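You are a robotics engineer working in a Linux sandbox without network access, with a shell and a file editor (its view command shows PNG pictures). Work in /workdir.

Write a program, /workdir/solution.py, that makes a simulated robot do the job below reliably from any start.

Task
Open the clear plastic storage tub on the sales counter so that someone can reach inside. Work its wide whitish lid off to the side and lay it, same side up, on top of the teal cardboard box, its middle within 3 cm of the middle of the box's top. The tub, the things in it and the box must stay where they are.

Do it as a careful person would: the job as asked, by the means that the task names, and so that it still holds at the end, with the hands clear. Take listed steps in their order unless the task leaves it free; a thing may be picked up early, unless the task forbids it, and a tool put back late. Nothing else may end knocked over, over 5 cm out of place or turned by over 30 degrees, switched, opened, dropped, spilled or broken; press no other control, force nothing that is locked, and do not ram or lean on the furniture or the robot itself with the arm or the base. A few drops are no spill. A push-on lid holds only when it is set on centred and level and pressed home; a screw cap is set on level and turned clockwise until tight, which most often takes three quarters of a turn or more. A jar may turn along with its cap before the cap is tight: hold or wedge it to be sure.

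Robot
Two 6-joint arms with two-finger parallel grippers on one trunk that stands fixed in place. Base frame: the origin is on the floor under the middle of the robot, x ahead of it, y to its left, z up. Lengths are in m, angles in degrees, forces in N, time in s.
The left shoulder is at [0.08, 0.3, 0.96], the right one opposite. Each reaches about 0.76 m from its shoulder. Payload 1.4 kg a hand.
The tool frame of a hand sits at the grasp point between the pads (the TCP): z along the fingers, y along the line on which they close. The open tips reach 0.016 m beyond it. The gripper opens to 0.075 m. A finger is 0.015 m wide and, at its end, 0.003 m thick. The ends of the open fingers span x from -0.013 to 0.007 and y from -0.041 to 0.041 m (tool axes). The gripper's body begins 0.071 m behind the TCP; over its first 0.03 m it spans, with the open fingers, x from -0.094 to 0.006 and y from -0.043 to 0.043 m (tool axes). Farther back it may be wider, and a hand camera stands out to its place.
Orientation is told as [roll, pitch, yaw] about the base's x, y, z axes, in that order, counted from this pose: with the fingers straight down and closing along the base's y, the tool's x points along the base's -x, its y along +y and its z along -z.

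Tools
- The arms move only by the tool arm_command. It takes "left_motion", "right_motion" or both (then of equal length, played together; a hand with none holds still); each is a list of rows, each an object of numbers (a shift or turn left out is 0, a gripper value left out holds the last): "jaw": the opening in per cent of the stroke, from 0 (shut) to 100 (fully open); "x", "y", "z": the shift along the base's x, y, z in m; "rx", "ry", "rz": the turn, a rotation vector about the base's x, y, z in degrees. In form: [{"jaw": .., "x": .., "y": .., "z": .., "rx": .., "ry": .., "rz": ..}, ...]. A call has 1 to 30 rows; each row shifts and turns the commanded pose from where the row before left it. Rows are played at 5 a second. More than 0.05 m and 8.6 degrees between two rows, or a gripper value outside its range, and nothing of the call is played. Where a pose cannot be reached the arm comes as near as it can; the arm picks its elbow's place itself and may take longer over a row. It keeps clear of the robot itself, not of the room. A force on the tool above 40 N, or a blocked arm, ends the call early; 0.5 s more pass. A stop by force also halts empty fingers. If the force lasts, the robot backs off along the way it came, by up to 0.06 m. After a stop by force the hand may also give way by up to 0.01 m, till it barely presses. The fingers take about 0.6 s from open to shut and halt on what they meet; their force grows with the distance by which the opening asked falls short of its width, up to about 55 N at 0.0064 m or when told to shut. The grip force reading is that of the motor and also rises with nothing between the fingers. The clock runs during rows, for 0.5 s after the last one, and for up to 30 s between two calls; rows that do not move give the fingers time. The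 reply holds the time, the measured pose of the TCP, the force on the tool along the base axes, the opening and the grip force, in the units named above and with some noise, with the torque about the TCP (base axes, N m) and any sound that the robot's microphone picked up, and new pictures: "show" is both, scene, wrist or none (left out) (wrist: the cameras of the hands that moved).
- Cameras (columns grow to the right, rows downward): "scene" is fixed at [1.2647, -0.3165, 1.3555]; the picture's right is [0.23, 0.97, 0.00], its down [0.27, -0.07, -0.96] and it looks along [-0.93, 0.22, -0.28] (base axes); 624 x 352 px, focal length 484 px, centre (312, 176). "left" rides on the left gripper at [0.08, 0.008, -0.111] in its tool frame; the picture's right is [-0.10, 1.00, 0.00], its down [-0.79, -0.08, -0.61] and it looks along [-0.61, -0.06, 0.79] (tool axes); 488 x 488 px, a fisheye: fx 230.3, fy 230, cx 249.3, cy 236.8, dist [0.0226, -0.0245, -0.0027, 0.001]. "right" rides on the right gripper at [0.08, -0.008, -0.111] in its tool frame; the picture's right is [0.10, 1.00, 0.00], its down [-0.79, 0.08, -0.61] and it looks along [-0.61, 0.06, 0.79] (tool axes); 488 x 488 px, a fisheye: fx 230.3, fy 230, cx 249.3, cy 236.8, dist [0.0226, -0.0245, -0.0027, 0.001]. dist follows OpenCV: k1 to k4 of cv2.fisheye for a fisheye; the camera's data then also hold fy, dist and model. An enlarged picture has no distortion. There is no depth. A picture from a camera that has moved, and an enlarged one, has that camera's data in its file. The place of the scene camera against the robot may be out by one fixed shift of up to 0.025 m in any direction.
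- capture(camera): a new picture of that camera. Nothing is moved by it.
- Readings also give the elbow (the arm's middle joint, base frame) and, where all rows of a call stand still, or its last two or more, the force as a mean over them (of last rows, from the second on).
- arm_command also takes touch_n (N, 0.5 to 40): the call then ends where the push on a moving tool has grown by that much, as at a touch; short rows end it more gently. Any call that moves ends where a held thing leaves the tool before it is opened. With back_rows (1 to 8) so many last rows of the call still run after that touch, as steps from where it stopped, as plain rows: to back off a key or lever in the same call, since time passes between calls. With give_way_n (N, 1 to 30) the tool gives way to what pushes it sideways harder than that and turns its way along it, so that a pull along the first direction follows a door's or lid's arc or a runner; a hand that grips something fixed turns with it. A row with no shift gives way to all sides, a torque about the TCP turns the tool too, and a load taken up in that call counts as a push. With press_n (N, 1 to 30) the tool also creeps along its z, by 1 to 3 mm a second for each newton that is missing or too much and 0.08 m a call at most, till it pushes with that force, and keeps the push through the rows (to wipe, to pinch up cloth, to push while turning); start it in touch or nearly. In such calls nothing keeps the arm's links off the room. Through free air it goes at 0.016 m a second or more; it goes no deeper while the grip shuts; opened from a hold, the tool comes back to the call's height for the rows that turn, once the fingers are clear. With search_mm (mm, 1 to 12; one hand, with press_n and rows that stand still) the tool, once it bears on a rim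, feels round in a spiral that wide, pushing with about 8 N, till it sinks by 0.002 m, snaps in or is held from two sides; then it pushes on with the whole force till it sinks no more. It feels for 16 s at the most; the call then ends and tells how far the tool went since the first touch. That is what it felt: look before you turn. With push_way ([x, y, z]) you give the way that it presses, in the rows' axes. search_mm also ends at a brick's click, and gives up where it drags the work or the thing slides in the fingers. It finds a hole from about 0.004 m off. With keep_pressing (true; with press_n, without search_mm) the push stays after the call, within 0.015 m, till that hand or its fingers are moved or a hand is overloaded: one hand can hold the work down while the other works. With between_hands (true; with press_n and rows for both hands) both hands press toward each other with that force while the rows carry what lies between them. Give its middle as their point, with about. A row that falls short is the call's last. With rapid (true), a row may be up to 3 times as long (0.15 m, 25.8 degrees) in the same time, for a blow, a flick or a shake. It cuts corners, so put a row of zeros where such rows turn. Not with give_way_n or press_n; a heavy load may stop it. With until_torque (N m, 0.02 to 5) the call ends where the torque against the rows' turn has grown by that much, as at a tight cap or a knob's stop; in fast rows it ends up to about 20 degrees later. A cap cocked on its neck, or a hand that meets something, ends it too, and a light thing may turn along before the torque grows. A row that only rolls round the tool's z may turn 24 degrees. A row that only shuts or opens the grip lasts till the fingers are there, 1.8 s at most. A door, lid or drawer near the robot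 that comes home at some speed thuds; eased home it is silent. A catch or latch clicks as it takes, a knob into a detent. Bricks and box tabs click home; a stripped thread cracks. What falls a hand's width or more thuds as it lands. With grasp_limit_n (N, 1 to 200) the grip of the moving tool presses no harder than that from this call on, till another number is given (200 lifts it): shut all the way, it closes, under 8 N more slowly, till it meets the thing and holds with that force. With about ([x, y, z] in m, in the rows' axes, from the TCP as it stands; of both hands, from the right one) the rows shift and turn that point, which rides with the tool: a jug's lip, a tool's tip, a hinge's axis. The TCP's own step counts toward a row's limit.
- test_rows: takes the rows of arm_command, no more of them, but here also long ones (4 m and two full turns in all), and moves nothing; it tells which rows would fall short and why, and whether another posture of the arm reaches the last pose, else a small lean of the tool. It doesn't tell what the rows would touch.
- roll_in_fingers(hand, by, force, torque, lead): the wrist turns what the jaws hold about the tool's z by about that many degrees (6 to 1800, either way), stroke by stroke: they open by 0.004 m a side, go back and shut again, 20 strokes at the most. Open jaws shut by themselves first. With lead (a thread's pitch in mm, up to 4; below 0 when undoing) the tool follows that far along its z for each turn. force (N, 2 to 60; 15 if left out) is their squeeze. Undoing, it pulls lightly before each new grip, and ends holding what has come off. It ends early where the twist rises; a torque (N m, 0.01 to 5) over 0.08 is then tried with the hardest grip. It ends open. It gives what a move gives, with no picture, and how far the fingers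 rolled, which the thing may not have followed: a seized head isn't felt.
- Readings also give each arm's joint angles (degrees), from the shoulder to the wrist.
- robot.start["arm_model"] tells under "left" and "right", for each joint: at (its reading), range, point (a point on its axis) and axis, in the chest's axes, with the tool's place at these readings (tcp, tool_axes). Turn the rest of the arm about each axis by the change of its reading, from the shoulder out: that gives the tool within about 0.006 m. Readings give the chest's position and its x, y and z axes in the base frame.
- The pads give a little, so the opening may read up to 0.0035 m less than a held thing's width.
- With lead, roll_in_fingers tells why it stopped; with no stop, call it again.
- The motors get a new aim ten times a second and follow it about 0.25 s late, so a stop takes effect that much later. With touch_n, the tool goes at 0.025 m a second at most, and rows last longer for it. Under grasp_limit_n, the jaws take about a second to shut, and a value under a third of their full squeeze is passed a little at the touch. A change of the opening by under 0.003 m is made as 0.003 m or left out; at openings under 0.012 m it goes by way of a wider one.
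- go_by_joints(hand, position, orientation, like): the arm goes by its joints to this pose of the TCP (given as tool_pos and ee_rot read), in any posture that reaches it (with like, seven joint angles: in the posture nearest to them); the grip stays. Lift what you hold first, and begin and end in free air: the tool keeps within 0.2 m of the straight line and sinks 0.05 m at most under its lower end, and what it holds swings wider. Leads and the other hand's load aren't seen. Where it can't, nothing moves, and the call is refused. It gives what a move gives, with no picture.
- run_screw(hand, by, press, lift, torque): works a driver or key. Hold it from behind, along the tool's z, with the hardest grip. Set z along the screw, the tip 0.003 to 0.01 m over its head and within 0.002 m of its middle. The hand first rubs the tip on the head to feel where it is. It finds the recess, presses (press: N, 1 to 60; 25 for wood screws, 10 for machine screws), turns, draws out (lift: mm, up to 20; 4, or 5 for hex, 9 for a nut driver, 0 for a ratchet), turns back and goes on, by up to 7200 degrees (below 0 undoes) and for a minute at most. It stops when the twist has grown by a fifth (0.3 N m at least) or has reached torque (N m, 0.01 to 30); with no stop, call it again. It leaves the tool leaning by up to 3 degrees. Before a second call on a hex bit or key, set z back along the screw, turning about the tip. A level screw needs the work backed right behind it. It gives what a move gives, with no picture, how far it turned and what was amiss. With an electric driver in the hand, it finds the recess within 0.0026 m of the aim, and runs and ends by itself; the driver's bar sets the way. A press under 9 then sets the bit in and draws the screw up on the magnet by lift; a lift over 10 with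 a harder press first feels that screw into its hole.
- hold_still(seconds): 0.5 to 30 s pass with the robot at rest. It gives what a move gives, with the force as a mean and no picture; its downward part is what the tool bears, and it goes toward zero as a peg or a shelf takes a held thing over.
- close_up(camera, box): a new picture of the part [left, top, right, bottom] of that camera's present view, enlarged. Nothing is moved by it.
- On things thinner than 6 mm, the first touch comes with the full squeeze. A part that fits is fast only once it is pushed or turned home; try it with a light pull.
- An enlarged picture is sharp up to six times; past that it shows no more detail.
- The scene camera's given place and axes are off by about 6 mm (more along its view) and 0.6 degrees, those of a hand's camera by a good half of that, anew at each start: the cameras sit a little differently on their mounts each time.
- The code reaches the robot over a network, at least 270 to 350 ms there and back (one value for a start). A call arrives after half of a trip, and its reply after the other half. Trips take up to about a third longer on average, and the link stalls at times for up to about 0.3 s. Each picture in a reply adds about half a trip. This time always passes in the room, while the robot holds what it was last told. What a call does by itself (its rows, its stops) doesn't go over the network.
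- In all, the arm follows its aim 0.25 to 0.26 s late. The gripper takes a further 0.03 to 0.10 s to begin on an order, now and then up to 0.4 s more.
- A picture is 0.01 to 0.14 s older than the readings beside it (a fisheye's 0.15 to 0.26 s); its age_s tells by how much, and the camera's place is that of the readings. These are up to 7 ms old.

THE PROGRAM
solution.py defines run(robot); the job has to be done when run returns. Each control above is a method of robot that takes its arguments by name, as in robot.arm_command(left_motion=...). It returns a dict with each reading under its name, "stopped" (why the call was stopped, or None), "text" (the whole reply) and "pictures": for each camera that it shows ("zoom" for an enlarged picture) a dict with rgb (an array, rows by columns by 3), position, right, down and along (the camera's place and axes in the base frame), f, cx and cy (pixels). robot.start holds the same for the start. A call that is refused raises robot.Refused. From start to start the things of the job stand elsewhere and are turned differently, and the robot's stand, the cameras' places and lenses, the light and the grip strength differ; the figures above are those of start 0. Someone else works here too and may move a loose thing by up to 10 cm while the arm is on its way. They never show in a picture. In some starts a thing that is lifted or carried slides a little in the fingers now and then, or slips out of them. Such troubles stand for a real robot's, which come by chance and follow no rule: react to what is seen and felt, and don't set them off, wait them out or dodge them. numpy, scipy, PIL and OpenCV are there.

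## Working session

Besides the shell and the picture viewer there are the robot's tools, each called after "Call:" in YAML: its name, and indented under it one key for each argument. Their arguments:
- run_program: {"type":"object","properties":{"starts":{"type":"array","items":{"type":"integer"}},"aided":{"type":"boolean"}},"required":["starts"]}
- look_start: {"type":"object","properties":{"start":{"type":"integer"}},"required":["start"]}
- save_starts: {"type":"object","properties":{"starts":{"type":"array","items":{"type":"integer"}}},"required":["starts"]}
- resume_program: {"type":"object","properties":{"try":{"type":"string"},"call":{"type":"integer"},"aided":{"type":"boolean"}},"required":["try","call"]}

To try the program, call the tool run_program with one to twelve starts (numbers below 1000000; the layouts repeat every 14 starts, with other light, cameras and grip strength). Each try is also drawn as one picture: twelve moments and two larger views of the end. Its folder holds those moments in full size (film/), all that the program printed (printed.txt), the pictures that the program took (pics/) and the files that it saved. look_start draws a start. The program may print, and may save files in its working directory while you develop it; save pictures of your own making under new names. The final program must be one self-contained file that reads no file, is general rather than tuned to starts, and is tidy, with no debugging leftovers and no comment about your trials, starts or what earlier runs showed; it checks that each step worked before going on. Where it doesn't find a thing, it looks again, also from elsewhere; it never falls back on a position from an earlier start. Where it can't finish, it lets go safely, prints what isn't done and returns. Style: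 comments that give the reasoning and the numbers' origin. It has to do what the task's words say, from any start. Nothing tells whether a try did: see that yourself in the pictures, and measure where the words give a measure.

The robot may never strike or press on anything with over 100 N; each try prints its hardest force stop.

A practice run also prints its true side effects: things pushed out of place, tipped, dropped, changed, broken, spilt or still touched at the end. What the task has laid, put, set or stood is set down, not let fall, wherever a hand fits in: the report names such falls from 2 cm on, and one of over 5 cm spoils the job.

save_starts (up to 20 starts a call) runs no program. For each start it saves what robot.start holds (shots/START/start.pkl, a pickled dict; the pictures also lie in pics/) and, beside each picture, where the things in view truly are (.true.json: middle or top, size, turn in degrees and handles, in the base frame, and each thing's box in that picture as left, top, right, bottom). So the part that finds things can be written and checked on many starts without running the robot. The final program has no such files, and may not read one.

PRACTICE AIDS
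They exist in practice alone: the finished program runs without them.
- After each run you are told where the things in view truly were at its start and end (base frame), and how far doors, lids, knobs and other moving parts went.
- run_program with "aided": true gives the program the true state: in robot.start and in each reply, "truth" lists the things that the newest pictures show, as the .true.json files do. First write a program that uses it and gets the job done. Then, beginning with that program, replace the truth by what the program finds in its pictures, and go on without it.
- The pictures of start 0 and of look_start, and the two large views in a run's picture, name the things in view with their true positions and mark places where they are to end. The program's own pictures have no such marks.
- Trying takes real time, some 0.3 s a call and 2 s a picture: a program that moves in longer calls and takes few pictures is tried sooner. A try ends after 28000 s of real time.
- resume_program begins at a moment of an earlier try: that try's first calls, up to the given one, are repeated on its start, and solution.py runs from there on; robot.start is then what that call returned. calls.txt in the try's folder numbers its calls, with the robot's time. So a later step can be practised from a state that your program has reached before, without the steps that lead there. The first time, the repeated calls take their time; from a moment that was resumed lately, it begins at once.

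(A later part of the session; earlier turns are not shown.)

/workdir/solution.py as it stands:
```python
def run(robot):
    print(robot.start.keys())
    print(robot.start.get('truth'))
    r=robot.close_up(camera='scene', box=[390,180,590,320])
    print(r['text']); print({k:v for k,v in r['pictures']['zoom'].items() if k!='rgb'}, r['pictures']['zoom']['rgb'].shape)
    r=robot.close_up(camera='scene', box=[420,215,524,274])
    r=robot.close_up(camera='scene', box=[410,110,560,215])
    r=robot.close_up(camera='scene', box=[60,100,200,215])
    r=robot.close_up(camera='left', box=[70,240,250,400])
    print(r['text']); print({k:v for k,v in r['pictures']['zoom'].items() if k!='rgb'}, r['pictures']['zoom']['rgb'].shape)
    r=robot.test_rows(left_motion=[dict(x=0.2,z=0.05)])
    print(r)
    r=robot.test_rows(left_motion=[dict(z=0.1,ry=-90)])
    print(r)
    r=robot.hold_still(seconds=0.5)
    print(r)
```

Call:
run_program:
  starts: [0]
  aided: true

```text
start 0: the program ran to its end; ended at 4 s after 8 calls; force stops 0; side effects: none; picture: runs/003_start0/film.png
truly, at the start (base frame, m): storage tub lid middle [0.55, 0.15, 1.035], turned -90.0 degrees; quiz game box middle [0.584, -0.079, 0.975], turned 30.0 degrees; clear storage tub middle [0.55, 0.15, 0.975], turned -90.0 degrees; calculator middle [0.56, 0.41, 0.93], turned -85.0 degrees; bandana middle [0.481, -0.691, 0.92], its own corners [[0.336, -0.544, 0.921], [0.333, -0.825, 0.921], [0.617, -0.833, 0.921], [0.62, -0.551, 0.921]], 100% lying open; till cash drawer middle [0.345, 0.7, 0.956], slid to 0.0 (shut 0.0, open 0.3)
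truly, at the end (base frame, m): storage tub lid middle [0.55, 0.15, 1.035], turned -90.0 degrees; quiz game box middle [0.584, -0.079, 0.975], turned 30.0 degrees; clear storage tub middle [0.55, 0.15, 0.975], turned -90.0 degrees; calculator middle [0.56, 0.41, 0.93], turned -85.0 degrees; bandana middle [0.481, -0.691, 0.92], its own corners [[0.336, -0.544, 0.921], [0.333, -0.825, 0.921], [0.617, -0.833, 0.921], [0.62, -0.551, 0.921]], 100% lying open; till cash drawer middle [0.345, 0.7, 0.956], slid to 0.0 (shut 0.0, open 0.3)
truly, parts that move: till cash drawer slides from 0 (shut) to 300 (open) mm: 0 at the start, 0 to 0 on the way, 0 at the end
ger_gap: 0.0751\nleft_grasp_force: 0.0\nleft_joint angles: [-0.3, 4.8, 0.0, 87.4, 87.6, 90.3, -0.3]\nleft_elbow: [0.1021, 0.3001, 1.223]\nright_tool_pos: [0.2369, -0.4628, 1.0345]\nright_ee_rot: [-0.5, 0.0, -0.3]\nright_contact_force: [0.6, 0.5, 0.0]\nright_mean force: [0.0, 0.09, -0.09]\nright_wrist_torque: [0.0, 0.02, 0.0]\nright_finger_gap: 0.0751\nright_grasp_force: 0.0\nright_joint angles: [-36.2, 1.4, 0.0, 90.8, 87.6, 90.4, -35.9]\nright_elbow: [0.0811, -0.3151, 1.2238]\nchest position: [0.0, -0.0001, 0.9601]\nchest axes: [[1.0, 0.0, 0.0], [0.0, 1.0, 0.0], [0.0, 0.0, 1.0]]', 'time_s': 4.2, 'left_tool_pos': [0.3059, 0.3025, 1.033], 'left_ee_rot': [0.3, -0.2, 0.0], 'left_contact_force': [0.4, 0.4, 0.1], 'left_mean force': [-0.08, 0.04, -0.08], 'left_wrist_torque': [0.01, 0.01, -0.01], 'left_finger_gap': 0.0751, 'left_grasp_force': 0.0, 'left_joint angles': [-0.3, 4.8, 0.0, 87.4, 87.6, 90.3, -0.3], 'left_elbow': [0.1021, 0.3001, 1.223], 'right_tool_pos': [0.2369, -0.4628, 1.0345], 'right_ee_rot': [-0.5, 0.0, -0.3], 'right_contact_force': [0.6, 0.5, 0.0], 'right_mean force': [0.0, 0.09, -0.09], 'right_wrist_torque':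 [0.0, 0.02, 0.0], 'right_finger_gap': 0.0751, 'right_grasp_force': 0.0, 'right_joint angles': [-36.2, 1.4, 0.0, 90.8, 87.6, 90.4, -35.9], 'right_elbow': [0.0811, -0.3151, 1.2238], 'chest position': [0.0, -0.0001, 0.9601], 'chest axes': [[1.0, 0.0, 0.0], [0.0, 1.0, 0.0], [0.0, 0.0, 1.0]], 'truth': [{'name': 'storage tub lid', 'centre': [0.55, 0.15, 1.035], 'size': [0.216, 0.206, 0.011], 'yaw': -90.0, 'tilt': 0, 'foot_top_z': [1.03, 1.041]}, {'name': 'quiz game box', 'centre': [0.584, -0.079, 0.975], 'size': [0.11, 0.17, 0.11], 'yaw': 30.0, 'tilt': 0, 'foot_top_z': [0.92, 1.03]}, {'name': 'clear storage tub', 'centre': [0.55, 0.15, 0.975], 'size': [0.21, 0.2, 0.11], 'yaw': -90.0, 'tilt': 0, 'foot_top_z': [0.92, 1.03]}, {'name': 'calculator', 'centre': [0.56, 0.41, 0.93], 'size': [0.1, 0.145, 0.02], 'yaw': -85.0, 'tilt': 0, 'foot_top_z': [0.92, 0.94]}, {'name': 'bandana', 'centre': [0.481, -0.691, 0.92], 'corners': [[0.617, -0.833, 0.921], [0.62, -0.551, 0.921], [0.336, -0.544, 0.921], [0.333, -0.825, 0.921]], 'top_z': 0.921, 'own_corners': [[0.336, -0.544, 0.921], [0.333, -0.825, 0.921], [0.617, -0.833, 0.921], [0.62, -0.551, 0.921]], 'lies_open': 1.0}, {'name': 'till cash drawer', 'centre': [0.345, 0.7, 0.956], 'handles': [[0.176, 0.7, 0.976]], 'moves': 'slides', 'axis': [-1.0, 0.0, 0.0], 'now': 0.0, 'shut_open': [0.0, 0.3]}], 'pictures': {}}
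```

```bash
cd /workdir; ls -R runs/003_start0; cut -c1-700 runs/003_start0/printed.txt; cat runs/003_start0/calls.txt
```

```text
runs/003_start0:
calls.txt
film
film.png
pics
printed.txt
solution.py

runs/003_start0/film:
00_0s.png
01_0s.png
02_0s.png
03_0s.png
04_0s.png
05_0s.png
06_4s.png
07_4s.png
08_4s.png
09_4s.png
10_4s.png
11_4s.png

runs/003_start0/pics:
000_left.json
000_left.png
000_right.json
000_right.png
000_scene.json
000_scene.png
001_zoom.json
001_zoom.png
002_zoom.json
002_zoom.png
003_zoom.json
003_zoom.png
004_zoom.json
004_zoom.png
005_zoom.json
005_zoom.png
dict_keys(['stopped', 'text', 'time_s', 'left_tool_pos', 'left_ee_rot', 'left_contact_force', 'left_wrist_torque', 'left_finger_gap', 'left_grasp_force', 'left_joint angles', 'left_elbow', 'right_tool_pos', 'right_ee_rot', 'right_contact_force', 'right_wrist_torque', 'right_finger_gap', 'right_grasp_force', 'right_joint angles', 'right_elbow', 'chest position', 'chest axes', 'truth', 'pictures', 'arm_model'])
[{'name': 'storage tub lid', 'centre': [0.55, 0.15, 1.035], 'size': [0.216, 0.206, 0.011], 'yaw': -90.0, 'tilt': 0, 'foot_top_z': [1.03, 1.041]}, {'name': 'quiz game box', 'centre': [0.584, -0.079, 0.975], 'size': [0.11, 0.17, 0.11], 'yaw': 30.0, 'tilt': 0, 'foot_top_z': [0.92, 1.03]}, {'name': 'clear storage tub', 'centre': [0.55, 0.15, 0.975], 'size': [0.21, 0.2, 0.11], 'yaw': -90.0, 'tilt': 0, 'foot_top_z': [0.92, 1.03]}, {'name': 'calculator', 'centre': [0.56, 0.41, 0.93], 'size': [0.1, 0.145, 0.02], 'yaw': -85.0, 'tilt': 0, 'foot_top_z': [0.92, 0.94]}, {'name': 'bandana', 'centre': [0.481, -0.691, 0.92], 'corners': [[0.617, -0.833, 0.921], [0.62, -0.551, 0.921], [0.336, -0.544, 0.921], 
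2.51 times; it has an f, cx and cy of its own
{'position': array([ 1.2647, -0.3165,  1.3555]), 'right': array([0.2315, 0.9728, 0.    ]), 'down': array([ 0.2744, -0.0653, -0.9594]), 'along': array([-0.9333,  0.2221, -0.2821]), 'f': 1215.8, 'cx': -135.5, 'cy': -10.1, 'age_s': 0.044} (352, 624, 3)
1.60 times; it has an f, cx and cy of its own
{'position': array([0.2255, 0.3079, 1.1436]), 'right': array([0.0956, 0.9954, 0.006 ]), 'down': array([ 0.7853, -0.0792,  0.6141]), 'along': array([ 0.6117, -0.0539, -0.7892]), 'f': 367.6, 'cx': 486.6, 'cy': 19.6, 'age_s': 0.217} (488, 488, 3)
{'stopped': None, 'text': 'left hand would fall short: row 1 (row 1: joint 4 at its end (1 is at the shoulder); short by 0.197 m and 0.0 degrees; no clear posture reaches the last pose from here; it does with the tool turned by [0.0, -30.0, 0.0] degrees about the base axes)', 'left hand would fall short': 'row 1 (row 1: joint 4 at its end (1 is at the shoulder); short by 0.197 m and 0.0 degrees; no clear posture reaches the last pose from here; it does with the tool turned by [0.0, -30.0, 0.0] degrees about the base axes)', 'truth': [{'name': 'storage tub lid', 'centre': [0.55, 0.15, 1.035], 'size': [0.216, 0.206, 0.011], 'yaw': -90.0, 'tilt': 0, 'foot_top_z': [1.03, 1.041]}, {'name': 'quiz 
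{'stopped': None, 'text': 'every row is in reach', 'every row is in reach': '', 'truth': [{'name': 'storage tub lid', 'centre': [0.55, 0.15, 1.035], 'size': [0.216, 0.206, 0.011], 'yaw': -90.0, 'tilt': 0, 'foot_top_z': [1.03, 1.041]}, {'name': 'quiz game box', 'centre': [0.584, -0.079, 0.975], 'size': [0.11, 0.17, 0.11], 'yaw': 30.0, 'tilt': 0, 'foot_top_z': [0.92, 1.03]}, {'name': 'clear storage tub', 'centre': [0.55, 0.15, 0.975], 'size': [0.21, 0.2, 0.11], 'yaw': -90.0, 'tilt': 0, 'foot_top_z': [0.92, 1.03]}, {'name': 'calculator', 'centre': [0.56, 0.41, 0.93], 'size': [0.1, 0.145, 0.02], 'yaw': -85.0, 'tilt': 0, 'foot_top_z': [0.92, 0.94]}, {'name': 'bandana', 'centre': [0.481, -0.691, 0
{'stopped': None, 'text': 'time_s: 4.2\nleft_tool_pos: [0.3059, 0.3025, 1.033]\nleft_ee_rot: [0.3, -0.2, 0.0]\nleft_contact_force: [0.4, 0.4, 0.1]\nleft_mean force: [-0.08, 0.04, -0.08]\nleft_wrist_torque: [0.01, 0.01, -0.01]\nleft_finger_gap: 0.0751\nleft_grasp_force: 0.0\nleft_joint angles: [-0.3, 4.8, 0.0, 87.4, 87.6, 90.3, -0.3]\nleft_elbow: [0.1021, 0.3001, 1.223]\nright_tool_pos: [0.2369, -0.4628, 1.0345]\nright_ee_rot: [-0.5, 0.0, -0.3]\nright_contact_force: [0.6, 0.5, 0.0]\nright_mean force: [0.0, 0.09, -0.09]\nright_wrist_torque: [0.0, 0.02, 0.0]\nright_finger_gap: 0.0751\nright_grasp_force: 0.0\nright_joint angles: [-36.2, 1.4, 0.0, 90.8, 87.6, 90.4, -35.9]\nright_elbow: [0.0811, -
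1 0.2 s close_up
2 0.7 s close_up
3 1.2 s close_up
4 1.6 s close_up
5 2.1 s close_up
6 2.6 s test_rows
7 2.9 s test_rows
8 4.2 s hold_still
```

View /workdir/runs/003_start0/pics/001_zoom.png

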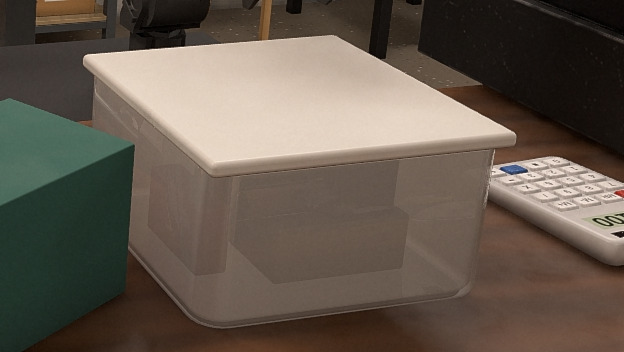

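View /workdir/runs/003_start0/pics/002_zoom.png

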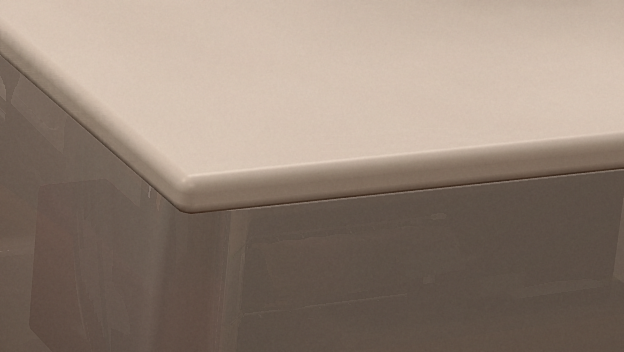

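View /workdir/runs/003_start0/pics/004_zoom.png

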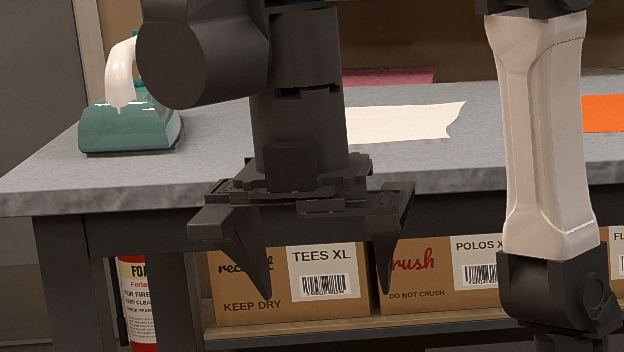

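View /workdir/runs/003_start0/film.png

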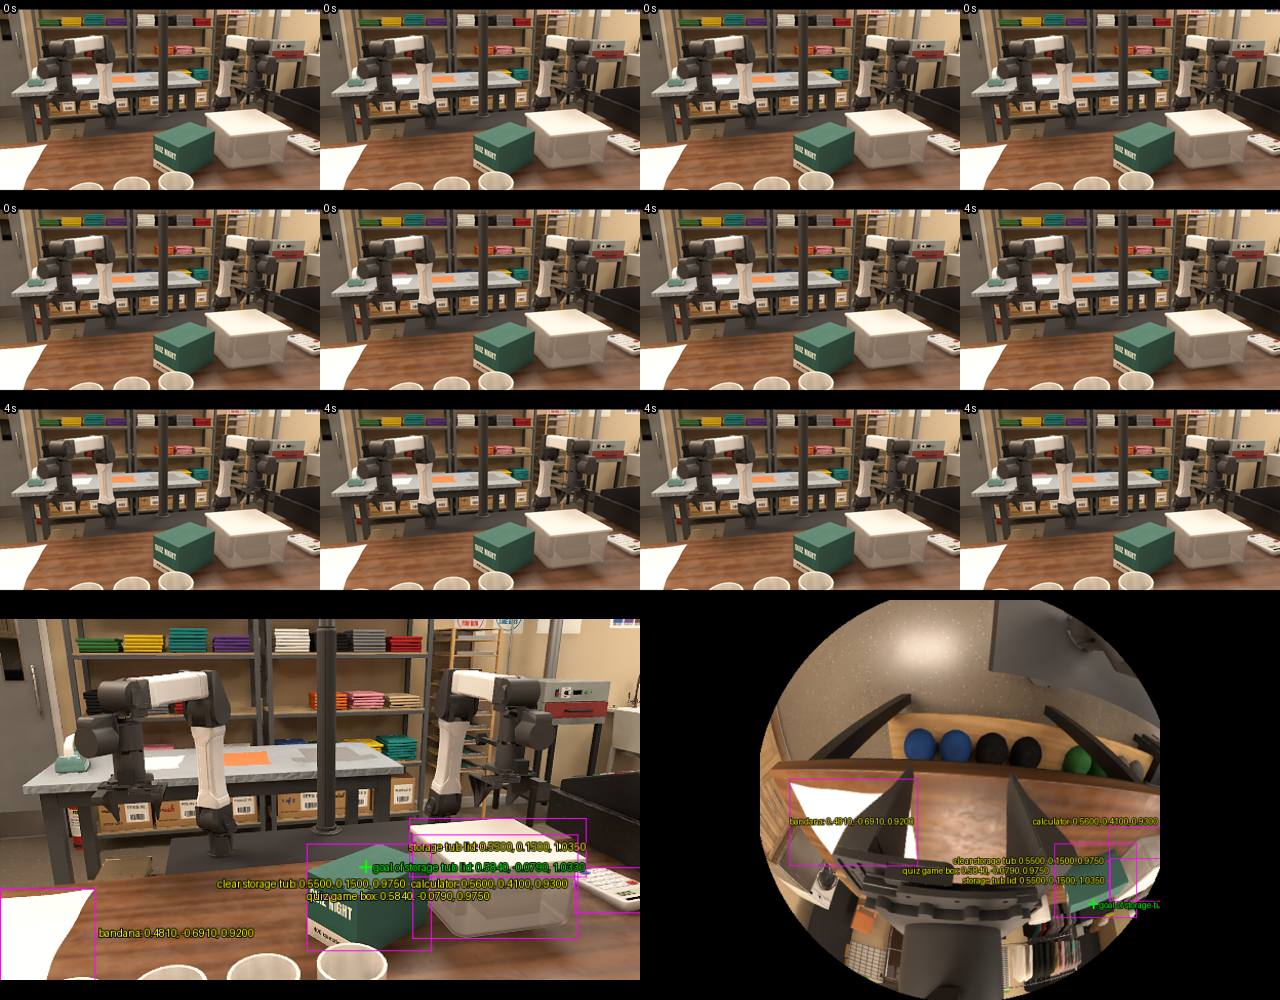

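```bash
mkdir -p /workdir/dev; cd /workdir/dev; cat > kin.py <<'E'
import numpy as np
from scipy.spatial.transform import Rotation as Rot
R0=np.diag([-1.,1,-1])
def rot_from_rpy(rpy): return Rot.from_euler('xyz',rpy,degrees=True).as_matrix()@R0
def rpy_from_rot(R): return Rot.from_matrix(R@R0).as_euler('xyz',degrees=True)
def hand_rot(yaw,dip,roll):
    """fingers along heading yaw, dip below level; roll 0: camera below/behind; +90: camera on the left"""
    y,d=np.radians([yaw,dip])
    z=np.array([np.cos(y)*np.cos(d),np.sin(y)*np.cos(d),-np.sin(d)])
    left=np.array([-np.sin(y),np.cos(y),0.])
    x=np.cross(left,z)
    r=np.radians(roll)
    x2=np.cos(r)*x+np.sin(r)*left
    return np.column_stack([x2,np.cross(z,x2),z])
def axrot(a,t):
    K=np.array([[0,-a[2],a[1]],[a[2],0,-a[0]],[-a[1],a[0],0]])
    return np.eye(3)+np.sin(t)*K+(1-np.cos(t))*K@K
class Arm:
    def __init__(s,start,hand):
        m=start['arm_model'][hand]; c=np.array(start['chest position']); A=np.array(start['chest axes']).T
        s.idx=[i for i,a in enumerate(m['axis']) if np.linalg.norm(a)>0.5]
        s.at=np.array(m['at'])[s.idx]; s.rng=np.array(m['range'])[s.idx]
        s.pt=np.array(m['point'])[s.idx]@A.T+c; s.ax=np.array(m['axis'])[s.idx]@A.T
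        s.ax/=np.linalg.norm(s.ax,axis=1)[:,None]
        s.tcp=A@np.array(m['tcp'])+c; s.R=Rot.from_matrix(A@np.array(m['tool_axes']).T).as_matrix()
    def fk(s,q):
        R=np.eye(3);t=np.zeros(3);P=[];X=[]
        for i in range(6):
            P.append(R@s.pt[i]+t);X.append(R@s.ax[i])
            Q=axrot(s.ax[i],np.radians(q[i]-s.at[i]))
            t=t+R@(s.pt[i]-Q@s.pt[i]);R=R@Q
        return R@s.tcp+t,R@s.R,np.array(P),np.array(X)
    def ik(s,p,R,q0=None,it=60):
        q=np.array(s.at if q0 is None else q0,float)
        for k in range(it):
            pp,RR,P,X=s.fk(q)
            e=np.r_[p-pp,0.2*Rot.from_matrix(R@RR.T).as_rotvec()]
            if np.linalg.norm(e)<2e-4: break
            J=np.vstack([np.cross(X,pp-P).T,0.2*X.T])
            d=np.degrees(np.linalg.solve(J.T@J+1e-4*np.eye(6),J.T@e))
            d*=min(1,25/np.abs(d).max())
            q=np.clip(q+d,s.rng[:,0],s.rng[:,1])
        return q,np.linalg.norm(e)
E
cat > t1.py <<'E'
from kin import *
import pickle
np.set_printoptions(precision=3,suppress=True,linewidth=160)
st=pickle.load(open('../shots/0/start.pkl','rb'))
L=Arm(st,'left');Rr=Arm(st,'right')
print(hand_rot(0,90,0))
for tub in [(0.55,.15),(.6,.15),(.6,.2),(.55,.25)]:
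  print('tub',tub)
  for roll in [0,90,-90]:
    for dip in [50,60,70]:
        p=np.array([tub[0]-0.02,tub[1],1.055]); yaw=np.degrees(np.arctan2(p[1]-.3,p[0]-.06))
        q,e=L.ik(p,hand_rot(yaw,dip,roll)); print('  press',roll,dip,q,round(e,4))
  for nm,A in [('L',L),('R',Rr)]:
    for roll in [90,-90]:
      for yaw in [0,20,40]:
        if nm=='L': yaw=-yaw
        p=np.array([tub[0]-0.13,tub[1]-0.08*np.tan(np.radians(yaw)),1.035])
        h=np.degrees(np.arctan2(p[1]-A.pt[0][1],p[0]-.06))
        q0=A.at.copy(); q0[0]=h*(1 if nm=='R' else -1); q0[3]=-20;q0[2]=120;q0[5]=0
        q,e=A.ik(p,hand_rot(yaw,0,roll),q0); print('  pinch',nm,roll,yaw,q,round(e,4), A.fk(q)[2][2:5].ravel())
E
python3 t1.py
```

```text
[[-1.  0.  0.]
 [ 0.  1.  0.]
 [-0.  0. -1.]]
tub (0.55, 0.15)
  press 0 50 [17.687 24.458 63.918 51.622 89.99  -0.01 ] 0.0
  press 0 60 [17.688 40.485 33.808 75.677 89.992 -0.011] 0.0002
  press 0 70 [17.689 43.973 29.303 79.65  89.994 -0.011] 0.0438
  press 90 50 [ 24.171  15.451  82.708  42.004  94.155 -85.025] 0.0001
  press 90 60 [ 23.798  24.996  64.114  61.016  93.043 -84.714] 0.0001
  press 90 70 [ 23.432  40.558  34.748  84.777  91.956 -84.613] 0.0
  press -90 50 [11.201 15.475 82.673 42.023 85.822 85.012] 0.0001
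  press -90 60 [11.576 25.009 64.093 61.028 86.938 84.692] 0.0001
  press -90 70 [11.942 40.563 34.741 84.778 88.031 84.589] 0.0001
  pinch L 90 0 [ 45.023   2.746 149.483 -62.218 135.024 -89.991] 0.0001 [0.083 0.277 1.224 0.201 0.158 1.035 0.254 0.106 1.075]
  pinch L 90 -20 [ 29.135 -10.973 161.684 -60.711  99.139 -89.996] 0.0 [0.034 0.315 1.219 0.184 0.231 1.035 0.249 0.195 1.074]
  pinch L 90 -40 [  2.647 -14.28  163.928 -59.681  52.633 -89.983] 0.0001 [0.015 0.302 1.216 0.19  0.294 1.035 0.264 0.29  1.074]
  pinch L -90 0 [ 28.7    -9.658 160.751 -61.115 118.705  89.986] 0.0001 [0.039 0.312 1.22  0.189 0.229 1.035 0.254 0.194 1.074]
  pinch L -90 -20 [  5.906  -9.912 160.91  -60.995  75.901  89.993] 0.0 [0.035 0.303 1.22  0.205 0.285 1.035 0.279 0.277 1.075]
  pinch L -90 -40 [-12.493   1.313 150.991 -62.288  37.506  89.982] 0.0001 [0.085 0.306 1.224 0.248 0.342 1.035 0.321 0.358 1.075]
  pinch R 90 0 [ 64.5    34.192 104.213 -48.42  154.496  89.998] 0.0 [ 0.132 -0.148  1.178  0.222  0.039  1.035  0.254  0.106  1.075]
  pinch R 90 20 [ 55.87   23.779 121.332 -55.125 125.877  90.008] 0.0001 [ 0.131 -0.195  1.202  0.237 -0.039  1.035  0.279  0.023  1.075]
  pinch R 90 40 [ 42.887  17.981 130.073 -58.067  92.883  90.006] 0.0 [ 0.134 -0.231  1.211  0.267 -0.108  1.035  0.321 -0.058  1.075]
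  pinch R -90 0 [ 68.592  50.157  75.571 -35.748 158.591 -90.008] 0.0 [ 0.141 -0.093  1.129  0.227  0.125  1.035  0.254  0.194  1.074]
  pinch R -90 20 [ 65.04   33.72  105.071 -48.804 135.041 -89.999] 0.0 [ 0.13  -0.149  1.18   0.217  0.038  1.035  0.249  0.105  1.074]
  pinch R -90 40 [ 56.582  20.59  126.268 -56.868 106.584 -89.993] 0.0 [ 0.122 -0.206  1.207  0.224 -0.052  1.035  0.264  0.01   1.074]
tub (0.6, 0.15)
  press 0 50 [16.079 40.554 38.209 61.22  89.991 -0.009] 0.0001
  press 0 60 [16.079 46.837 27.    74.677 89.993 -0.01 ] 0.0273
  press 0 70 [16.08  42.026 37.42  71.653 89.994 -0.01 ] 0.0497
  press 90 50 [ 21.851  27.216  66.42   46.504  93.697 -85.581] 0.0
  press 90 60 [ 21.554  41.061  38.346  70.697  92.727 -85.267] 0.0
  press 90 70 [ 21.28   59.399   2.     88.     91.833 -85.419] 0.0223
  press -90 50 [10.302 27.185 66.483 46.459 86.277 85.56 ] 0.0001
  press -90 60 [10.602 41.079 38.311 70.715 87.257 85.245] 0.0
  press -90 70 [10.877 59.4    2.    88.    88.155 85.397] 0.0223
  pinch L 90 0 [ 38.5    10.017 140.958 -60.97  128.502 -89.996] 0.0 [0.112 0.259 1.22  0.246 0.152 1.035 0.304 0.106 1.074]
  pinch L 90 -20 [ 23.777  -0.026 152.371 -62.348  93.78  -89.998] 0.0 [0.078 0.292 1.224 0.231 0.225 1.035 0.299 0.195 1.074]
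  pinch L 90 -40 [  2.128  -1.405 153.744 -62.359  52.112 -89.996] 0.0001 [0.074 0.299 1.224 0.24  0.293 1.035 0.314 0.29  1.074]
  pinch L -90 0 [ 23.513   1.028 151.311 -62.353 113.516  89.992] 0.0001 [0.083 0.29  1.224 0.236 0.223 1.035 0.304 0.194 1.074]
  pinch L -90 -20 [  4.814   1.855 150.434 -62.287  74.809  89.994] 0.0 [0.088 0.298 1.224 0.255 0.283 1.035 0.329 0.277 1.075]
  pinch L -90 -40 [-10.533  10.9   139.827 -60.72   39.465  89.99 ] 0.0 [0.129 0.313 1.219 0.298 0.344 1.035 0.371 0.358 1.074]
  pinch R 90 0 [ 59.031  38.509  96.702 -45.224 149.028  90.   ] 0.0 [ 0.155 -0.142  1.167  0.266  0.043  1.035  0.304  0.106  1.075]
  pinch R 90 20 [ 50.213  28.942 113.045 -52.001 120.217  90.007] 0.0001 [ 0.155 -0.187  1.191  0.281 -0.034  1.035  0.329  0.023  1.075]
  pinch R 90 40 [ 37.935  24.52  120.163 -54.696  87.93   90.007] 0.0 [ 0.162 -0.22   1.2    0.313 -0.103  1.035  0.371 -0.058  1.075]
  pinch R -90 0 [ 63.748  55.044  66.376 -31.454 153.741 -90.02 ] 0.0001 [ 0.165 -0.088  1.111  0.271  0.127  1.035  0.304  0.194  1.074]
  pinch R -90 20 [ 59.511  37.941  97.751 -45.704 129.511 -89.998] 0.0 [ 0.153 -0.143  1.168  0.261  0.042  1.035  0.299  0.105  1.074]
  pinch R -90 40 [ 50.605  25.673 118.389 -54.073 100.606 -89.992] 0.0 [ 0.145 -0.196  1.198  0.267 -0.048  1.035  0.314  0.01   1.074]
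tub (0.6, 0.2)
  press 0 50 [10.873 35.731 46.415 57.85  89.991 -0.01 ] 0.0
  press 0 60 [10.874 46.139 27.    75.63  89.992 -0.01 ] 0.0177
  press 0 70 [10.874 41.433 37.42  73.166 89.994 -0.01 ] 0.0432
  press 90 50 [ 16.805  24.148  70.913  45.074  93.802 -85.459] 0.0001
  press 90 60 [ 16.491  36.176  46.703  67.218  92.798 -85.145] 0.0001
  press 90 70 [ 16.198  58.77    2.     88.     91.862 -85.214] 0.0155
  press -90 50 [ 4.938 24.159 70.894 45.084 86.176 85.438] 0.0001
  press -90 60 [ 5.253 36.172 46.712 67.211 87.184 85.122] 0.0001
  press -90 70 [ 5.548 58.627  2.305 88.    88.126 85.188] 0.0156
  pinch L 90 0 [ 30.55    4.566 147.483 -62.044 120.552 -89.996] 0.0 [0.095 0.279 1.223 0.24  0.194 1.035 0.304 0.156 1.075]
  pinch L 90 -20 [ 13.011  -3.591 155.764 -62.181  83.013 -89.997] 0.0 [0.063 0.299 1.224 0.227 0.261 1.035 0.299 0.245 1.074]
  pinch L 90 -40 [ -9.05   -0.734 153.066 -62.332  40.949 -90.003] 0.0 [0.076 0.303 1.224 0.241 0.329 1.035 0.314 0.34  1.075]
  pinch L -90 0 [ 12.944  -2.428 154.696 -62.278 102.942  89.993] 0.0 [0.069 0.298 1.224 0.231 0.26  1.035 0.304 0.244 1.074]
  pinch L -90 -20 [ -5.816   1.944 150.337 -62.275  64.18   89.992] 0.0 [0.089 0.303 1.224 0.255 0.32  1.035 0.329 0.327 1.075]
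  pinch L -90 -40 [-19.128  13.224 136.767 -59.979  30.871  89.986] 0.0001 [0.136 0.326 1.217 0.301 0.383 1.035 0.371 0.408 1.074]
  pinch R 90 0 [ 61.883  47.147  81.108 -38.27  151.879  89.998] 0.0 [ 0.161 -0.112  1.14   0.269  0.091  1.035  0.304  0.156  1.075]
  pinch R 90 20 [ 54.206  35.914 101.248 -47.175 124.211  90.008] 0.0001 [ 0.162 -0.158  1.174  0.285  0.013  1.035  0.329  0.073  1.075]
  pinch R 90 40 [ 43.237  30.12  111.095 -51.228  93.233  90.007] 0.0 [ 0.171 -0.196  1.188  0.317 -0.058  1.035  0.371 -0.008  1.075]
  pinch R -90 0 [ 65.87   71.22   34.874 -16.133 155.853 -90.026] 0.0001 [ 0.17  -0.054  1.045  0.273  0.176  1.035  0.304  0.244  1.074]
  pinch R -90 20 [ 62.339  46.531  82.288 -38.833 132.338 -89.999] 0.0 [ 0.158 -0.113  1.142  0.264  0.09   1.035  0.299  0.155  1.074]
  pinch R -90 40 [ 54.735  32.558 107.051 -49.62  104.736 -89.993] 0.0 [ 0.154 -0.168  1.183  0.272 -0.001  1.035  0.314  0.06   1.074]
tub (0.55, 0.25)
  press 0 50 [ 6.06  19.055 71.499 49.437 89.99  -0.01 ] 0.0001
  press 0 60 [ 6.06  31.773 48.519 69.688 89.993 -0.011] 0.0001
  press 0 70 [ 6.06  43.628 27.    86.188 89.994 -0.012] 0.0631
  press 90 50 [ 12.903  10.805  88.452  40.936  94.384 -84.757] 0.0
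  press 90 60 [ 12.49   19.659  71.626  58.863  93.203 -84.437] 0.0
  press 90 70 [ 12.087  32.013  49.158  78.918  92.053 -84.347] 0.0001
  press -90 50 [-0.79  10.809 88.446 40.938 85.591 84.732] 0.0
  press -90 60 [-0.375 19.665 71.617 58.866 86.778 84.411] 0.0
  press -90 70 [ 0.029 32.02  49.149 78.921 87.933 84.321] 0.0001
  pinch L 90 0 [ 25.848 -11.216 161.842 -60.618 115.851 -89.994] 0.0 [0.032 0.314 1.219 0.187 0.238 1.035 0.254 0.206 1.075]
  pinch L 90 -20 [  1.564 -19.413 166.861 -57.471  71.566 -89.988] 0.0001 [-0.008  0.302  1.209  0.175  0.297  1.035  0.249  0.295  1.074]
  pinch L 90 -40 [-23.89   -8.923 160.181 -61.264  26.109 -89.999] 0.0 [0.041 0.291 1.221 0.197 0.36  1.035 0.264 0.39  1.074]
  pinch L -90 0 [  1.768 -17.722 165.937 -58.225  91.761  89.992] 0.0001 [-0.     0.302  1.212  0.18   0.296  1.035  0.254  0.294  1.074]
  pinch L -90 -20 [-19.481  -6.765 158.458 -61.677  50.517  89.985] 0.0001 [0.05  0.296 1.222 0.209 0.353 1.035 0.279 0.377 1.075]
  pinch L -90 -40 [-31.174   8.8   142.469 -61.258  18.826  89.985] 0.0 [0.112 0.331 1.221 0.257 0.419 1.035 0.321 0.458 1.075]
  pinch R 90 0 [ 69.056  52.785  70.599 -33.409 159.05   89.989] 0.0 [ 0.142 -0.085  1.12   0.227  0.137  1.035  0.254  0.206  1.075]
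  pinch R 90 20 [ 62.639  38.944  95.941 -44.895 132.647  90.011] 0.0001 [ 0.145 -0.135  1.165  0.245  0.057  1.035  0.279  0.123  1.075]
  pinch R 90 40 [ 52.689  30.756 110.035 -50.807 102.686  90.006] 0.0 [ 0.154 -0.177  1.187  0.276 -0.017  1.035  0.321  0.042  1.075]
  pinch R -90 0 [ 71.926  75.602  27.    -13.154 161.103 -90.542] 0.0202 [ 0.146 -0.038  1.026  0.224  0.202  1.031  0.247  0.272  1.071]
  pinch R -90 20 [ 69.526  52.208  71.729 -33.954 139.523 -90.002] 0.0001 [ 0.14  -0.086  1.122  0.223  0.136  1.035  0.249  0.205  1.074]
  pinch R -90 40 [ 63.491  35.642 101.764 -47.417 113.492 -89.994] 0.0 [ 0.138 -0.145  1.175  0.231  0.043  1.035  0.264  0.11   1.074]
```

```bash
cd /workdir/dev; cat > base.py <<'E'
np.set_printoptions(precision=4,suppress=True,linewidth=160)
class Bot:
    def __init__(s,robot):
        s.r=robot; s.last=robot.start
    def pose(s,h): return np.array(s.last[h+'_tool_pos']),rot_from_rpy(s.last[h+'_ee_rot'])
    def log(s,h,tag=''):
        l=s.last
        print(tag,'t',l['time_s'],h,l[h+'_tool_pos'],l[h+'_ee_rot'],'F',l[h+'_contact_force'],l.get(h+'_mean force'),'T',l[h+'_wrist_torque'],'gap',l[h+'_finger_gap'],l[h+'_grasp_force'],'stop',l['stopped'])
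        extra=[x for x in l['text'].split('\n') if not x.startswith(('left_','right_','chest','time_s'))]
        if extra: print('     ',extra)
    def truth(s):
        for t in s.last.get('truth',[]):
            if t['name'] in('storage tub lid','quiz game box','clear storage tub'): print('     ',t['name'],t['centre'],t['yaw'],t['tilt'],t['foot_top_z'])
    def get(s,n): return [t for t in s.last['truth'] if t['name']==n][0]
    def rows(s,dp,dR=None,step=0.04,ang=8,jaw=None):
        rv=np.zeros(3) if dR is None else np.degrees(Rot.from_matrix(dR).as_rotvec())
        n=int(max(1,np.ceil(np.linalg.norm(dp)/step),np.ceil(np.linalg.norm(rv)/ang)))
        d=np.array(dp)/n; r=rv/n
        row=dict(x=d[0],y=d[1],z=d[2],rx=r[0],ry=r[1],rz=r[2]); row={k:float(v) for k,v in row.items()}
        if jaw is not None: row['jaw']=jaw
        return [dict(row) for _ in range(n)]
    def cmd(s,h,rows,tag='',**k):
        for i in range(0,len(rows),30):
            s.last=s.r.arm_command(**{h+'_motion':rows[i:i+30]},**k); s.log(h,tag)
            if s.last['stopped']: break
        return s.last
    def goto(s,h,p,R=None,step=0.04,jaw=None,tag='goto',**k):
        p0,Q=s.pose(h)
        s.cmd(h,s.rows(np.array(p)-p0,None if R is None else R@Q.T,step,jaw=jaw),tag,**k)
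        p1,Q=s.pose(h)
        print('      err',p1-p,'' if R is None else np.degrees(Rot.from_matrix(Q@R.T).as_rotvec()))
    def zoom(s,cam='scene',box=None):
        s.last2=s.r.close_up(camera=cam,box=box) if box else s.r.capture(camera=cam)
        s.last=dict(s.last); s.last['truth']=s.last2.get('truth',[]); s.truth()
E
cat > e1.py <<'E'
def run(robot):
    b=Bot(robot); b.truth()
    lid=np.array(b.get('storage tub lid')['centre'])
    p=lid+[-0.015,0,0.07]
    yaw=np.degrees(np.arctan2(p[1]-.3,p[0]-.06))
    R=hand_rot(yaw,55,90)
    p0,_=b.pose('left')
    b.goto('left',[0.36,0.27,1.12],hand_rot(yaw,60,0),jaw=0)
    b.goto('left',p,R)
    b.goto('left',p,R)
    b.cmd('left',[{}]*3,'still',show='both')
    b.cmd('left',b.rows([0,0,-0.03],step=0.01),'down')
    b.cmd('left',b.rows([0,0,-0.04],step=0.004),'touch',touch_n=3)
    b.zoom('scene',[360,130,600,320])
    b.cmd('left',[{}]*3,'still')
    b.cmd('left',b.rows([-0.05,0,0],step=0.005),'drag',press_n=4)
    b.zoom('scene',[360,130,600,320])
    b.cmd('left',b.rows([0,0,0.05],step=0.01),'up',show='both')
    b.truth()
E
cat kin.py base.py e1.py > ../solution.py
```

```text
(no output)
```

Call:
run_program:
  starts: [0]
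  aided: true

```text
start 0: the program ran to its end; ended at 18 s after 11 calls; force stops 0; side effects: none; picture: runs/004_start0/film.png
truly, at the start (base frame, m): storage tub lid middle [0.55, 0.15, 1.035], turned -90.0 degrees; quiz game box middle [0.584, -0.079, 0.975], turned 30.0 degrees; clear storage tub middle [0.55, 0.15, 0.975], turned -90.0 degrees; calculator middle [0.56, 0.41, 0.93], turned -85.0 degrees; bandana middle [0.481, -0.691, 0.92], its own corners [[0.336, -0.544, 0.921], [0.333, -0.825, 0.921], [0.617, -0.833, 0.921], [0.62, -0.551, 0.921]], 100% lying open; till cash drawer middle [0.345, 0.7, 0.956], slid to 0.0 (shut 0.0, open 0.3)
truly, at the end (base frame, m): storage tub lid middle [0.538, 0.149, 1.035], turned -90.0 degrees; quiz game box middle [0.584, -0.079, 0.975], turned 30.0 degrees; wooden block middle [0.532, 0.157, 0.979], turned -92.0 degrees; desk sign middle [0.592, 0.167, 0.988], turned -95.0 degrees; clear storage tub middle [0.55, 0.15, 0.975], turned -90.0 degrees; card stack middle [0.55, 0.17, 0.945], turned -90.0 degrees; calculator middle [0.56, 0.41, 0.93], turned -85.0 degrees; bandana middle [0.481, -0.691, 0.92], its own corners [[0.336, -0.544, 0.921], [0.333, -0.825, 0.921], [0.617, -0.833, 0.921], [0.62, -0.551, 0.921]], 100% lying open
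truly, parts that move: till cash drawer slides from 0 (shut) to 300 (open) mm: 0 at the start, 0 to 0 on the way, 0 at the end
ool's z of: [30.0, -40.0]"]
      err [-0.0028  0.001   0.0061] [-0.7308  0.3406 -0.6751]
goto t 6.2 left [0.5364, 0.1499, 1.1099] [35.5, -0.2, -107.9] F [5.2, -0.9, 5.7] None T [0.0, 0.12, 0.0] gap 0.0 42.2 stop None
      ["left joints allow a turn about the tool's z of: [30.0, -40.0]"]
      err [ 0.0014 -0.0001  0.0049] [-0.3426 -0.4154 -0.3736]
still t 7.6 left [0.5363, 0.1495, 1.1096] [35.5, -0.2, -107.9] F [0.7, 0.4, 2.2] [0.76, 0.17, 1.98] T [-0.01, 0.07, 0.03] gap 0.0 42.5 stop None
      ["left joints allow a turn about the tool's z of: [30.0, -40.0]"]
down t 9.4 left [0.5388, 0.1484, 1.0692] [34.3, 0.0, -107.9] F [9.1, -4.5, 4.7] None T [0.01, 0.09, 0.01] gap 0.0 41.8 stop None
      ["left joints allow a turn about the tool's z of: [30.0, -210.0]"]
touch t 10.6 left [0.5386, 0.1484, 1.0656] [34.2, 0.0, -107.9] F [2.5, -0.9, 0.7] None T [0.01, 0.06, 0.0] gap 0.0 42.3 stop stopped in row 2 (left hand): the force on the tool changed by as much as was asked; the commanded pose now lies on the row's line, as far along as the tool got
      ["left joints allow a turn about the tool's z of: [30.0, -210.0]", "stopped in row 2 (left hand): the force on the tool changed by as much as was asked; the commanded pose now lies on the row's line, as far along as the tool got"]
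      storage tub lid [0.55, 0.15, 1.035] -90.0 0 [1.03, 1.041]
      quiz game box [0.584, -0.079, 0.975] 30.0 0 [0.92, 1.03]
      clear storage tub [0.55, 0.15, 0.975] -90.0 0 [0.92, 1.03]
still t 12.5 left [0.5386, 0.1484, 1.0656] [34.2, 0.0, -107.9] F [2.0, -1.5, 1.4] [2.3, -0.73, 1.39] T [-0.02, 0.0, 0.01] gap 0.0 42.2 stop None
      ["left joints allow a turn about the tool's z of: [30.0, -210.0]"]
drag t 15.3 left [0.5147, 0.1431, 1.0586] [38.3, 0.8, -107.7] F [6.1, -0.9, 3.3] None T [-0.01, -0.03, 0.0] gap 0.0 42.1 stop None
      ["left joints allow a turn about the tool's z of: [30.0, -210.0]"]
      storage tub lid [0.542, 0.148, 1.035] -90.0 0 [1.03, 1.041]
      quiz game box [0.584, -0.079, 0.975] 30.0 0 [0.92, 1.03]
      clear storage tub [0.55, 0.15, 0.975] -90.0 0 [0.92, 1.03]
up t 17.6 left [0.5029, 0.1464, 1.0969] [35.4, 0.8, -107.8] F [-2.5, 2.3, -3.4] None T [-0.01, -0.1, -0.02] gap 0.0 42.1 stop None
      ["left joints allow a turn about the tool's z of: [30.0, -210.0]"]
      storage tub lid [0.538, 0.149, 1.035] -90.0 0 [1.03, 1.041]
      quiz game box [0.584, -0.079, 0.975] 30.0 0 [0.92, 1.03]
      clear storage tub [0.55, 0.15, 0.975] -90.0 0 [0.92, 1.03]
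```

```bash
cd /workdir; cat runs/004_start0/printed.txt | head -20; ls runs/004_start0/pics
```

```text
      storage tub lid [0.55, 0.15, 1.035] -90.0 0 [1.03, 1.041]
      quiz game box [0.584, -0.079, 0.975] 30.0 0 [0.92, 1.03]
      clear storage tub [0.55, 0.15, 0.975] -90.0 0 [0.92, 1.03]
goto t 1.7 left [0.3599, 0.2715, 1.1162] [-0.2, -28.9, -16.8] F [2.5, 0.9, 0.7] None T [0.02, 0.11, 0.09] gap 0.0 42.0 stop None
      ["left joints allow a turn about the tool's z of: [110.0, -140.0]"]
      err [-0.0001  0.0015 -0.0038] [0.1582 1.1024 0.6272]
goto t 5.2 left [0.5322, 0.151, 1.1111] [34.9, -0.8, -108.2] F [1.8, 0.1, 1.6] None T [0.03, 0.14, 0.05] gap 0.0 41.9 stop None
      ["left joints allow a turn about the tool's z of: [30.0, -40.0]"]
      err [-0.0028  0.001   0.0061] [-0.7308  0.3406 -0.6751]
goto t 6.2 left [0.5364, 0.1499, 1.1099] [35.5, -0.2, -107.9] F [5.2, -0.9, 5.7] None T [0.0, 0.12, 0.0] gap 0.0 42.2 stop None
      ["left joints allow a turn about the tool's z of: [30.0, -40.0]"]
      err [ 0.0014 -0.0001  0.0049] [-0.3426 -0.4154 -0.3736]
still t 7.6 left [0.5363, 0.1495, 1.1096] [35.5, -0.2, -107.9] F [0.7, 0.4, 2.2] [0.76, 0.17, 1.98] T [-0.01, 0.07, 0.03] gap 0.0 42.5 stop None
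      ["left joints allow a turn about the tool's z of: [30.0, -40.0]"]
down t 9.4 left [0.5388, 0.1484, 1.0692] [34.3, 0.0, -107.9] F [9.1, -4.5, 4.7] None T [0.01, 0.09, 0.01] gap 0.0 41.8 stop None
      ["left joints allow a turn about the tool's z of: [30.0, -210.0]"]
touch t 10.6 left [0.5386, 0.1484, 1.0656] [34.2, 0.0, -107.9] F [2.5, -0.9, 0.7] None T [0.01, 0.06, 0.0] gap 0.0 42.3 stop stopped in row 2 (left hand): the force on the tool changed by as much as was asked; the commanded pose now lies on the row's line, as far along as the tool got
      ["left joints allow a turn about the tool's z of: [30.0, -210.0]", "stopped in row 2 (left hand): the force on the tool changed by as much as was asked; the commanded pose now lies on the row's line, as far along as the tool got"]
      storage tub lid [0.55, 0.15, 1.035] -90.0 0 [1.03, 1.041]
      quiz game box [0.584, -0.079, 0.975] 30.0 0 [0.92, 1.03]
000_left.json
000_left.png
000_right.json
000_right.png
000_scene.json
000_scene.png
005_left.json
005_left.png
005_scene.json
005_scene.png
008_zoom.json
008_zoom.png
012_zoom.json
012_zoom.png
013_left.json
013_left.png
013_scene.json
013_scene.png
```

View /workdir/runs/004_start0/film.png

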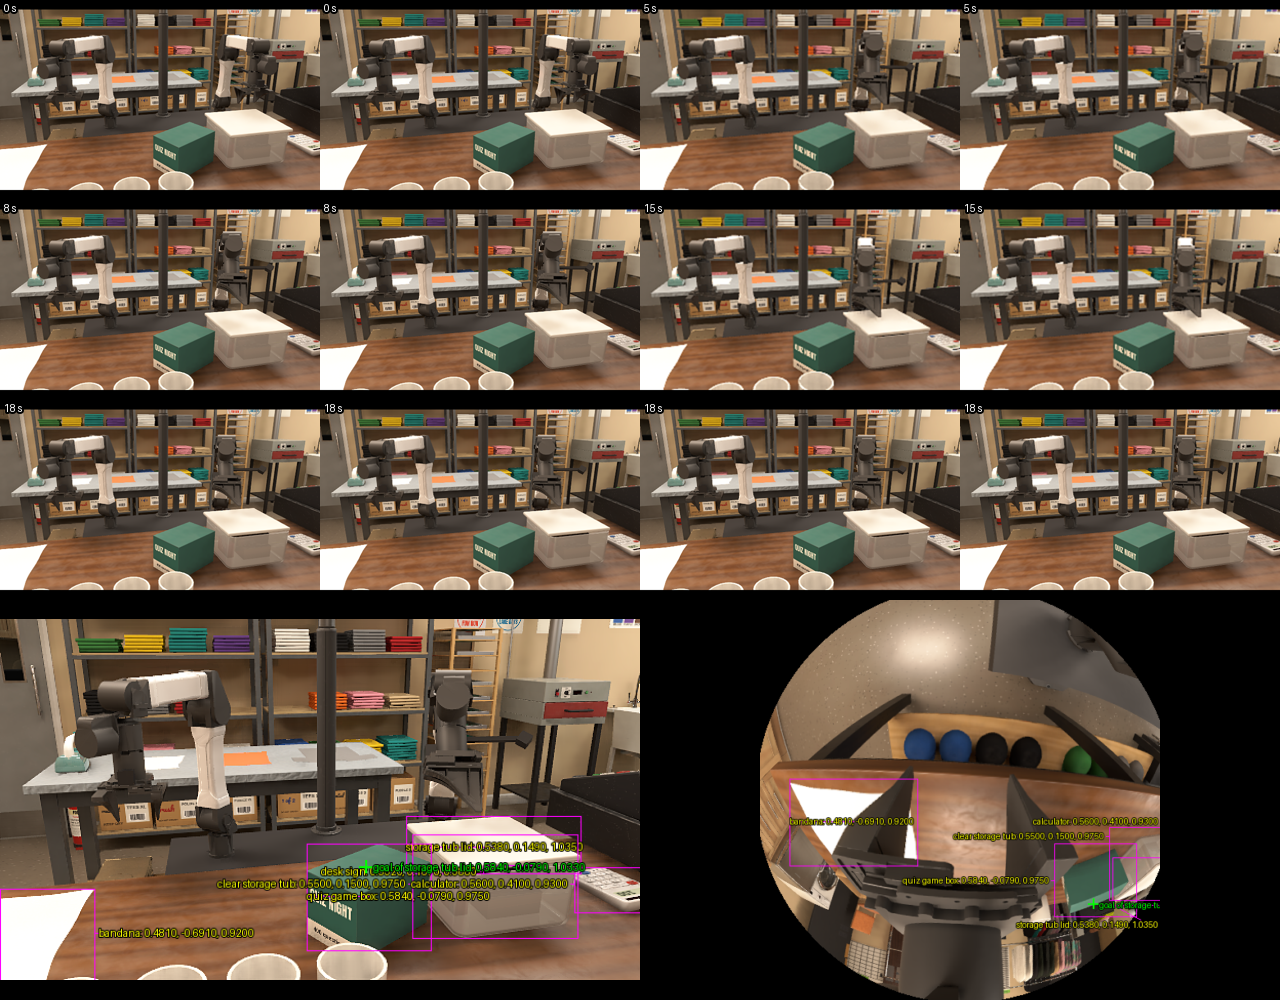

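```bash
cd /workdir/dev; cat > base.py <<'E'
np.set_printoptions(precision=4,suppress=True,linewidth=160)
class Bot:
    def __init__(s,robot):
        s.r=robot; s.last=robot.start
        s.c={h:list(s.pose(h)) for h in('left','right')}
    def pose(s,h): return np.array(s.last[h+'_tool_pos']),rot_from_rpy(s.last[h+'_ee_rot'])
    def log(s,h,tag=''):
        l=s.last; p,R=s.pose(h)
        print(tag,'t',l['time_s'],h[0],l[h+'_tool_pos'],'lag',np.round((p-s.c[h][0])*1000,1),np.round(np.degrees(Rot.from_matrix(R@s.c[h][1].T).as_rotvec()),1),'F',l.get(h+'_mean force') or l[h+'_contact_force'],'T',l[h+'_wrist_torque'],'gap',l[h+'_finger_gap'],l[h+'_grasp_force'])
        extra=[x for x in l['text'].split('\n') if not x.startswith(('left_','right_','chest','time_s')) and 'allow a turn' not in x]
        if extra: print('     ',extra)
    def truth(s):
        print('     ',' | '.join(f"{t['name'][-3:]} {t['centre']} {t['yaw']} {t['tilt']} {t['foot_top_z']}" for t in s.last.get('truth',[]) if t['name'] in('storage tub lid','quiz game box','clear storage tub')))
    def get(s,n): return [t for t in s.last['truth'] if t['name']==n][0]
    def rows(s,dp,dR=None,step=0.04,ang=8,jaw=None):
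        rv=np.zeros(3) if dR is None else np.degrees(Rot.from_matrix(dR).as_rotvec())
        n=int(max(1,np.ceil(np.linalg.norm(dp)/step-1e-6),np.ceil(np.linalg.norm(rv)/ang)))
        d=np.array(dp)/n; r=rv/n
        row=dict(x=d[0],y=d[1],z=d[2],rx=r[0],ry=r[1],rz=r[2]); row={k:float(v) for k,v in row.items()}
        if jaw is not None: row['jaw']=jaw
        return [dict(row) for _ in range(n)]
    def cmd(s,h,rows,tag='',**k):
        for i in range(0,len(rows),30):
            s.last=s.r.arm_command(**{h+'_motion':rows[i:i+30]},**k)
            for r in rows[i:i+30]:
                s.c[h][0]=s.c[h][0]+[r.get(a,0) for a in 'xyz']
                s.c[h][1]=Rot.from_rotvec([r.get(a,0) for a in('rx','ry','rz')],degrees=True).as_matrix()@s.c[h][1]
            s.log(h,tag)
            if s.last['stopped']:
                s.c[h]=list(s.pose(h)); break
        return s.last
    def goto(s,h,p,R=None,step=0.04,jaw=None,tag='goto',ang=8,**k):
        p0,Q=s.c[h]
        s.cmd(h,s.rows(np.array(p)-p0,None if R is None else R@Q.T,step,ang,jaw=jaw),tag,**k)
    def zoom(s,cam='scene',box=None):
        s.last2=s.r.close_up(camera=cam,box=box) if box else s.r.capture(camera=cam)
        s.last=dict(s.last); s.last['truth']=s.last2.get('truth',[]); s.truth()
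E
cat > e1.py <<'E'
def run(robot):
    b=Bot(robot); b.truth()
    lid=np.array(b.get('storage tub lid')['centre'])
    p=lid+[-0.015,0,0.07]
    yaw=np.degrees(np.arctan2(p[1]-.3,p[0]-.06))
    R=hand_rot(yaw,55,90)
    b.goto('left',[0.36,0.27,1.12],hand_rot(yaw,60,0),jaw=0)
    b.goto('left',p,R)
    for i in range(14):
        b.cmd('left',b.rows([0,0,-0.005],step=0.0025)+[{}]*2,'down')
        b.truth()
    for i in range(7):
        b.cmd('left',b.rows([-0.01,0,0],step=0.0025)+[{}]*2,'drag')
        b.truth()
    b.zoom('scene',[360,130,600,320])
    b.cmd('left',b.rows([0,0,0.06],step=0.01),'up',show='both')
    b.truth()
E
cat kin.py base.py e1.py > ../solution.py
```

```text
(no output)
```

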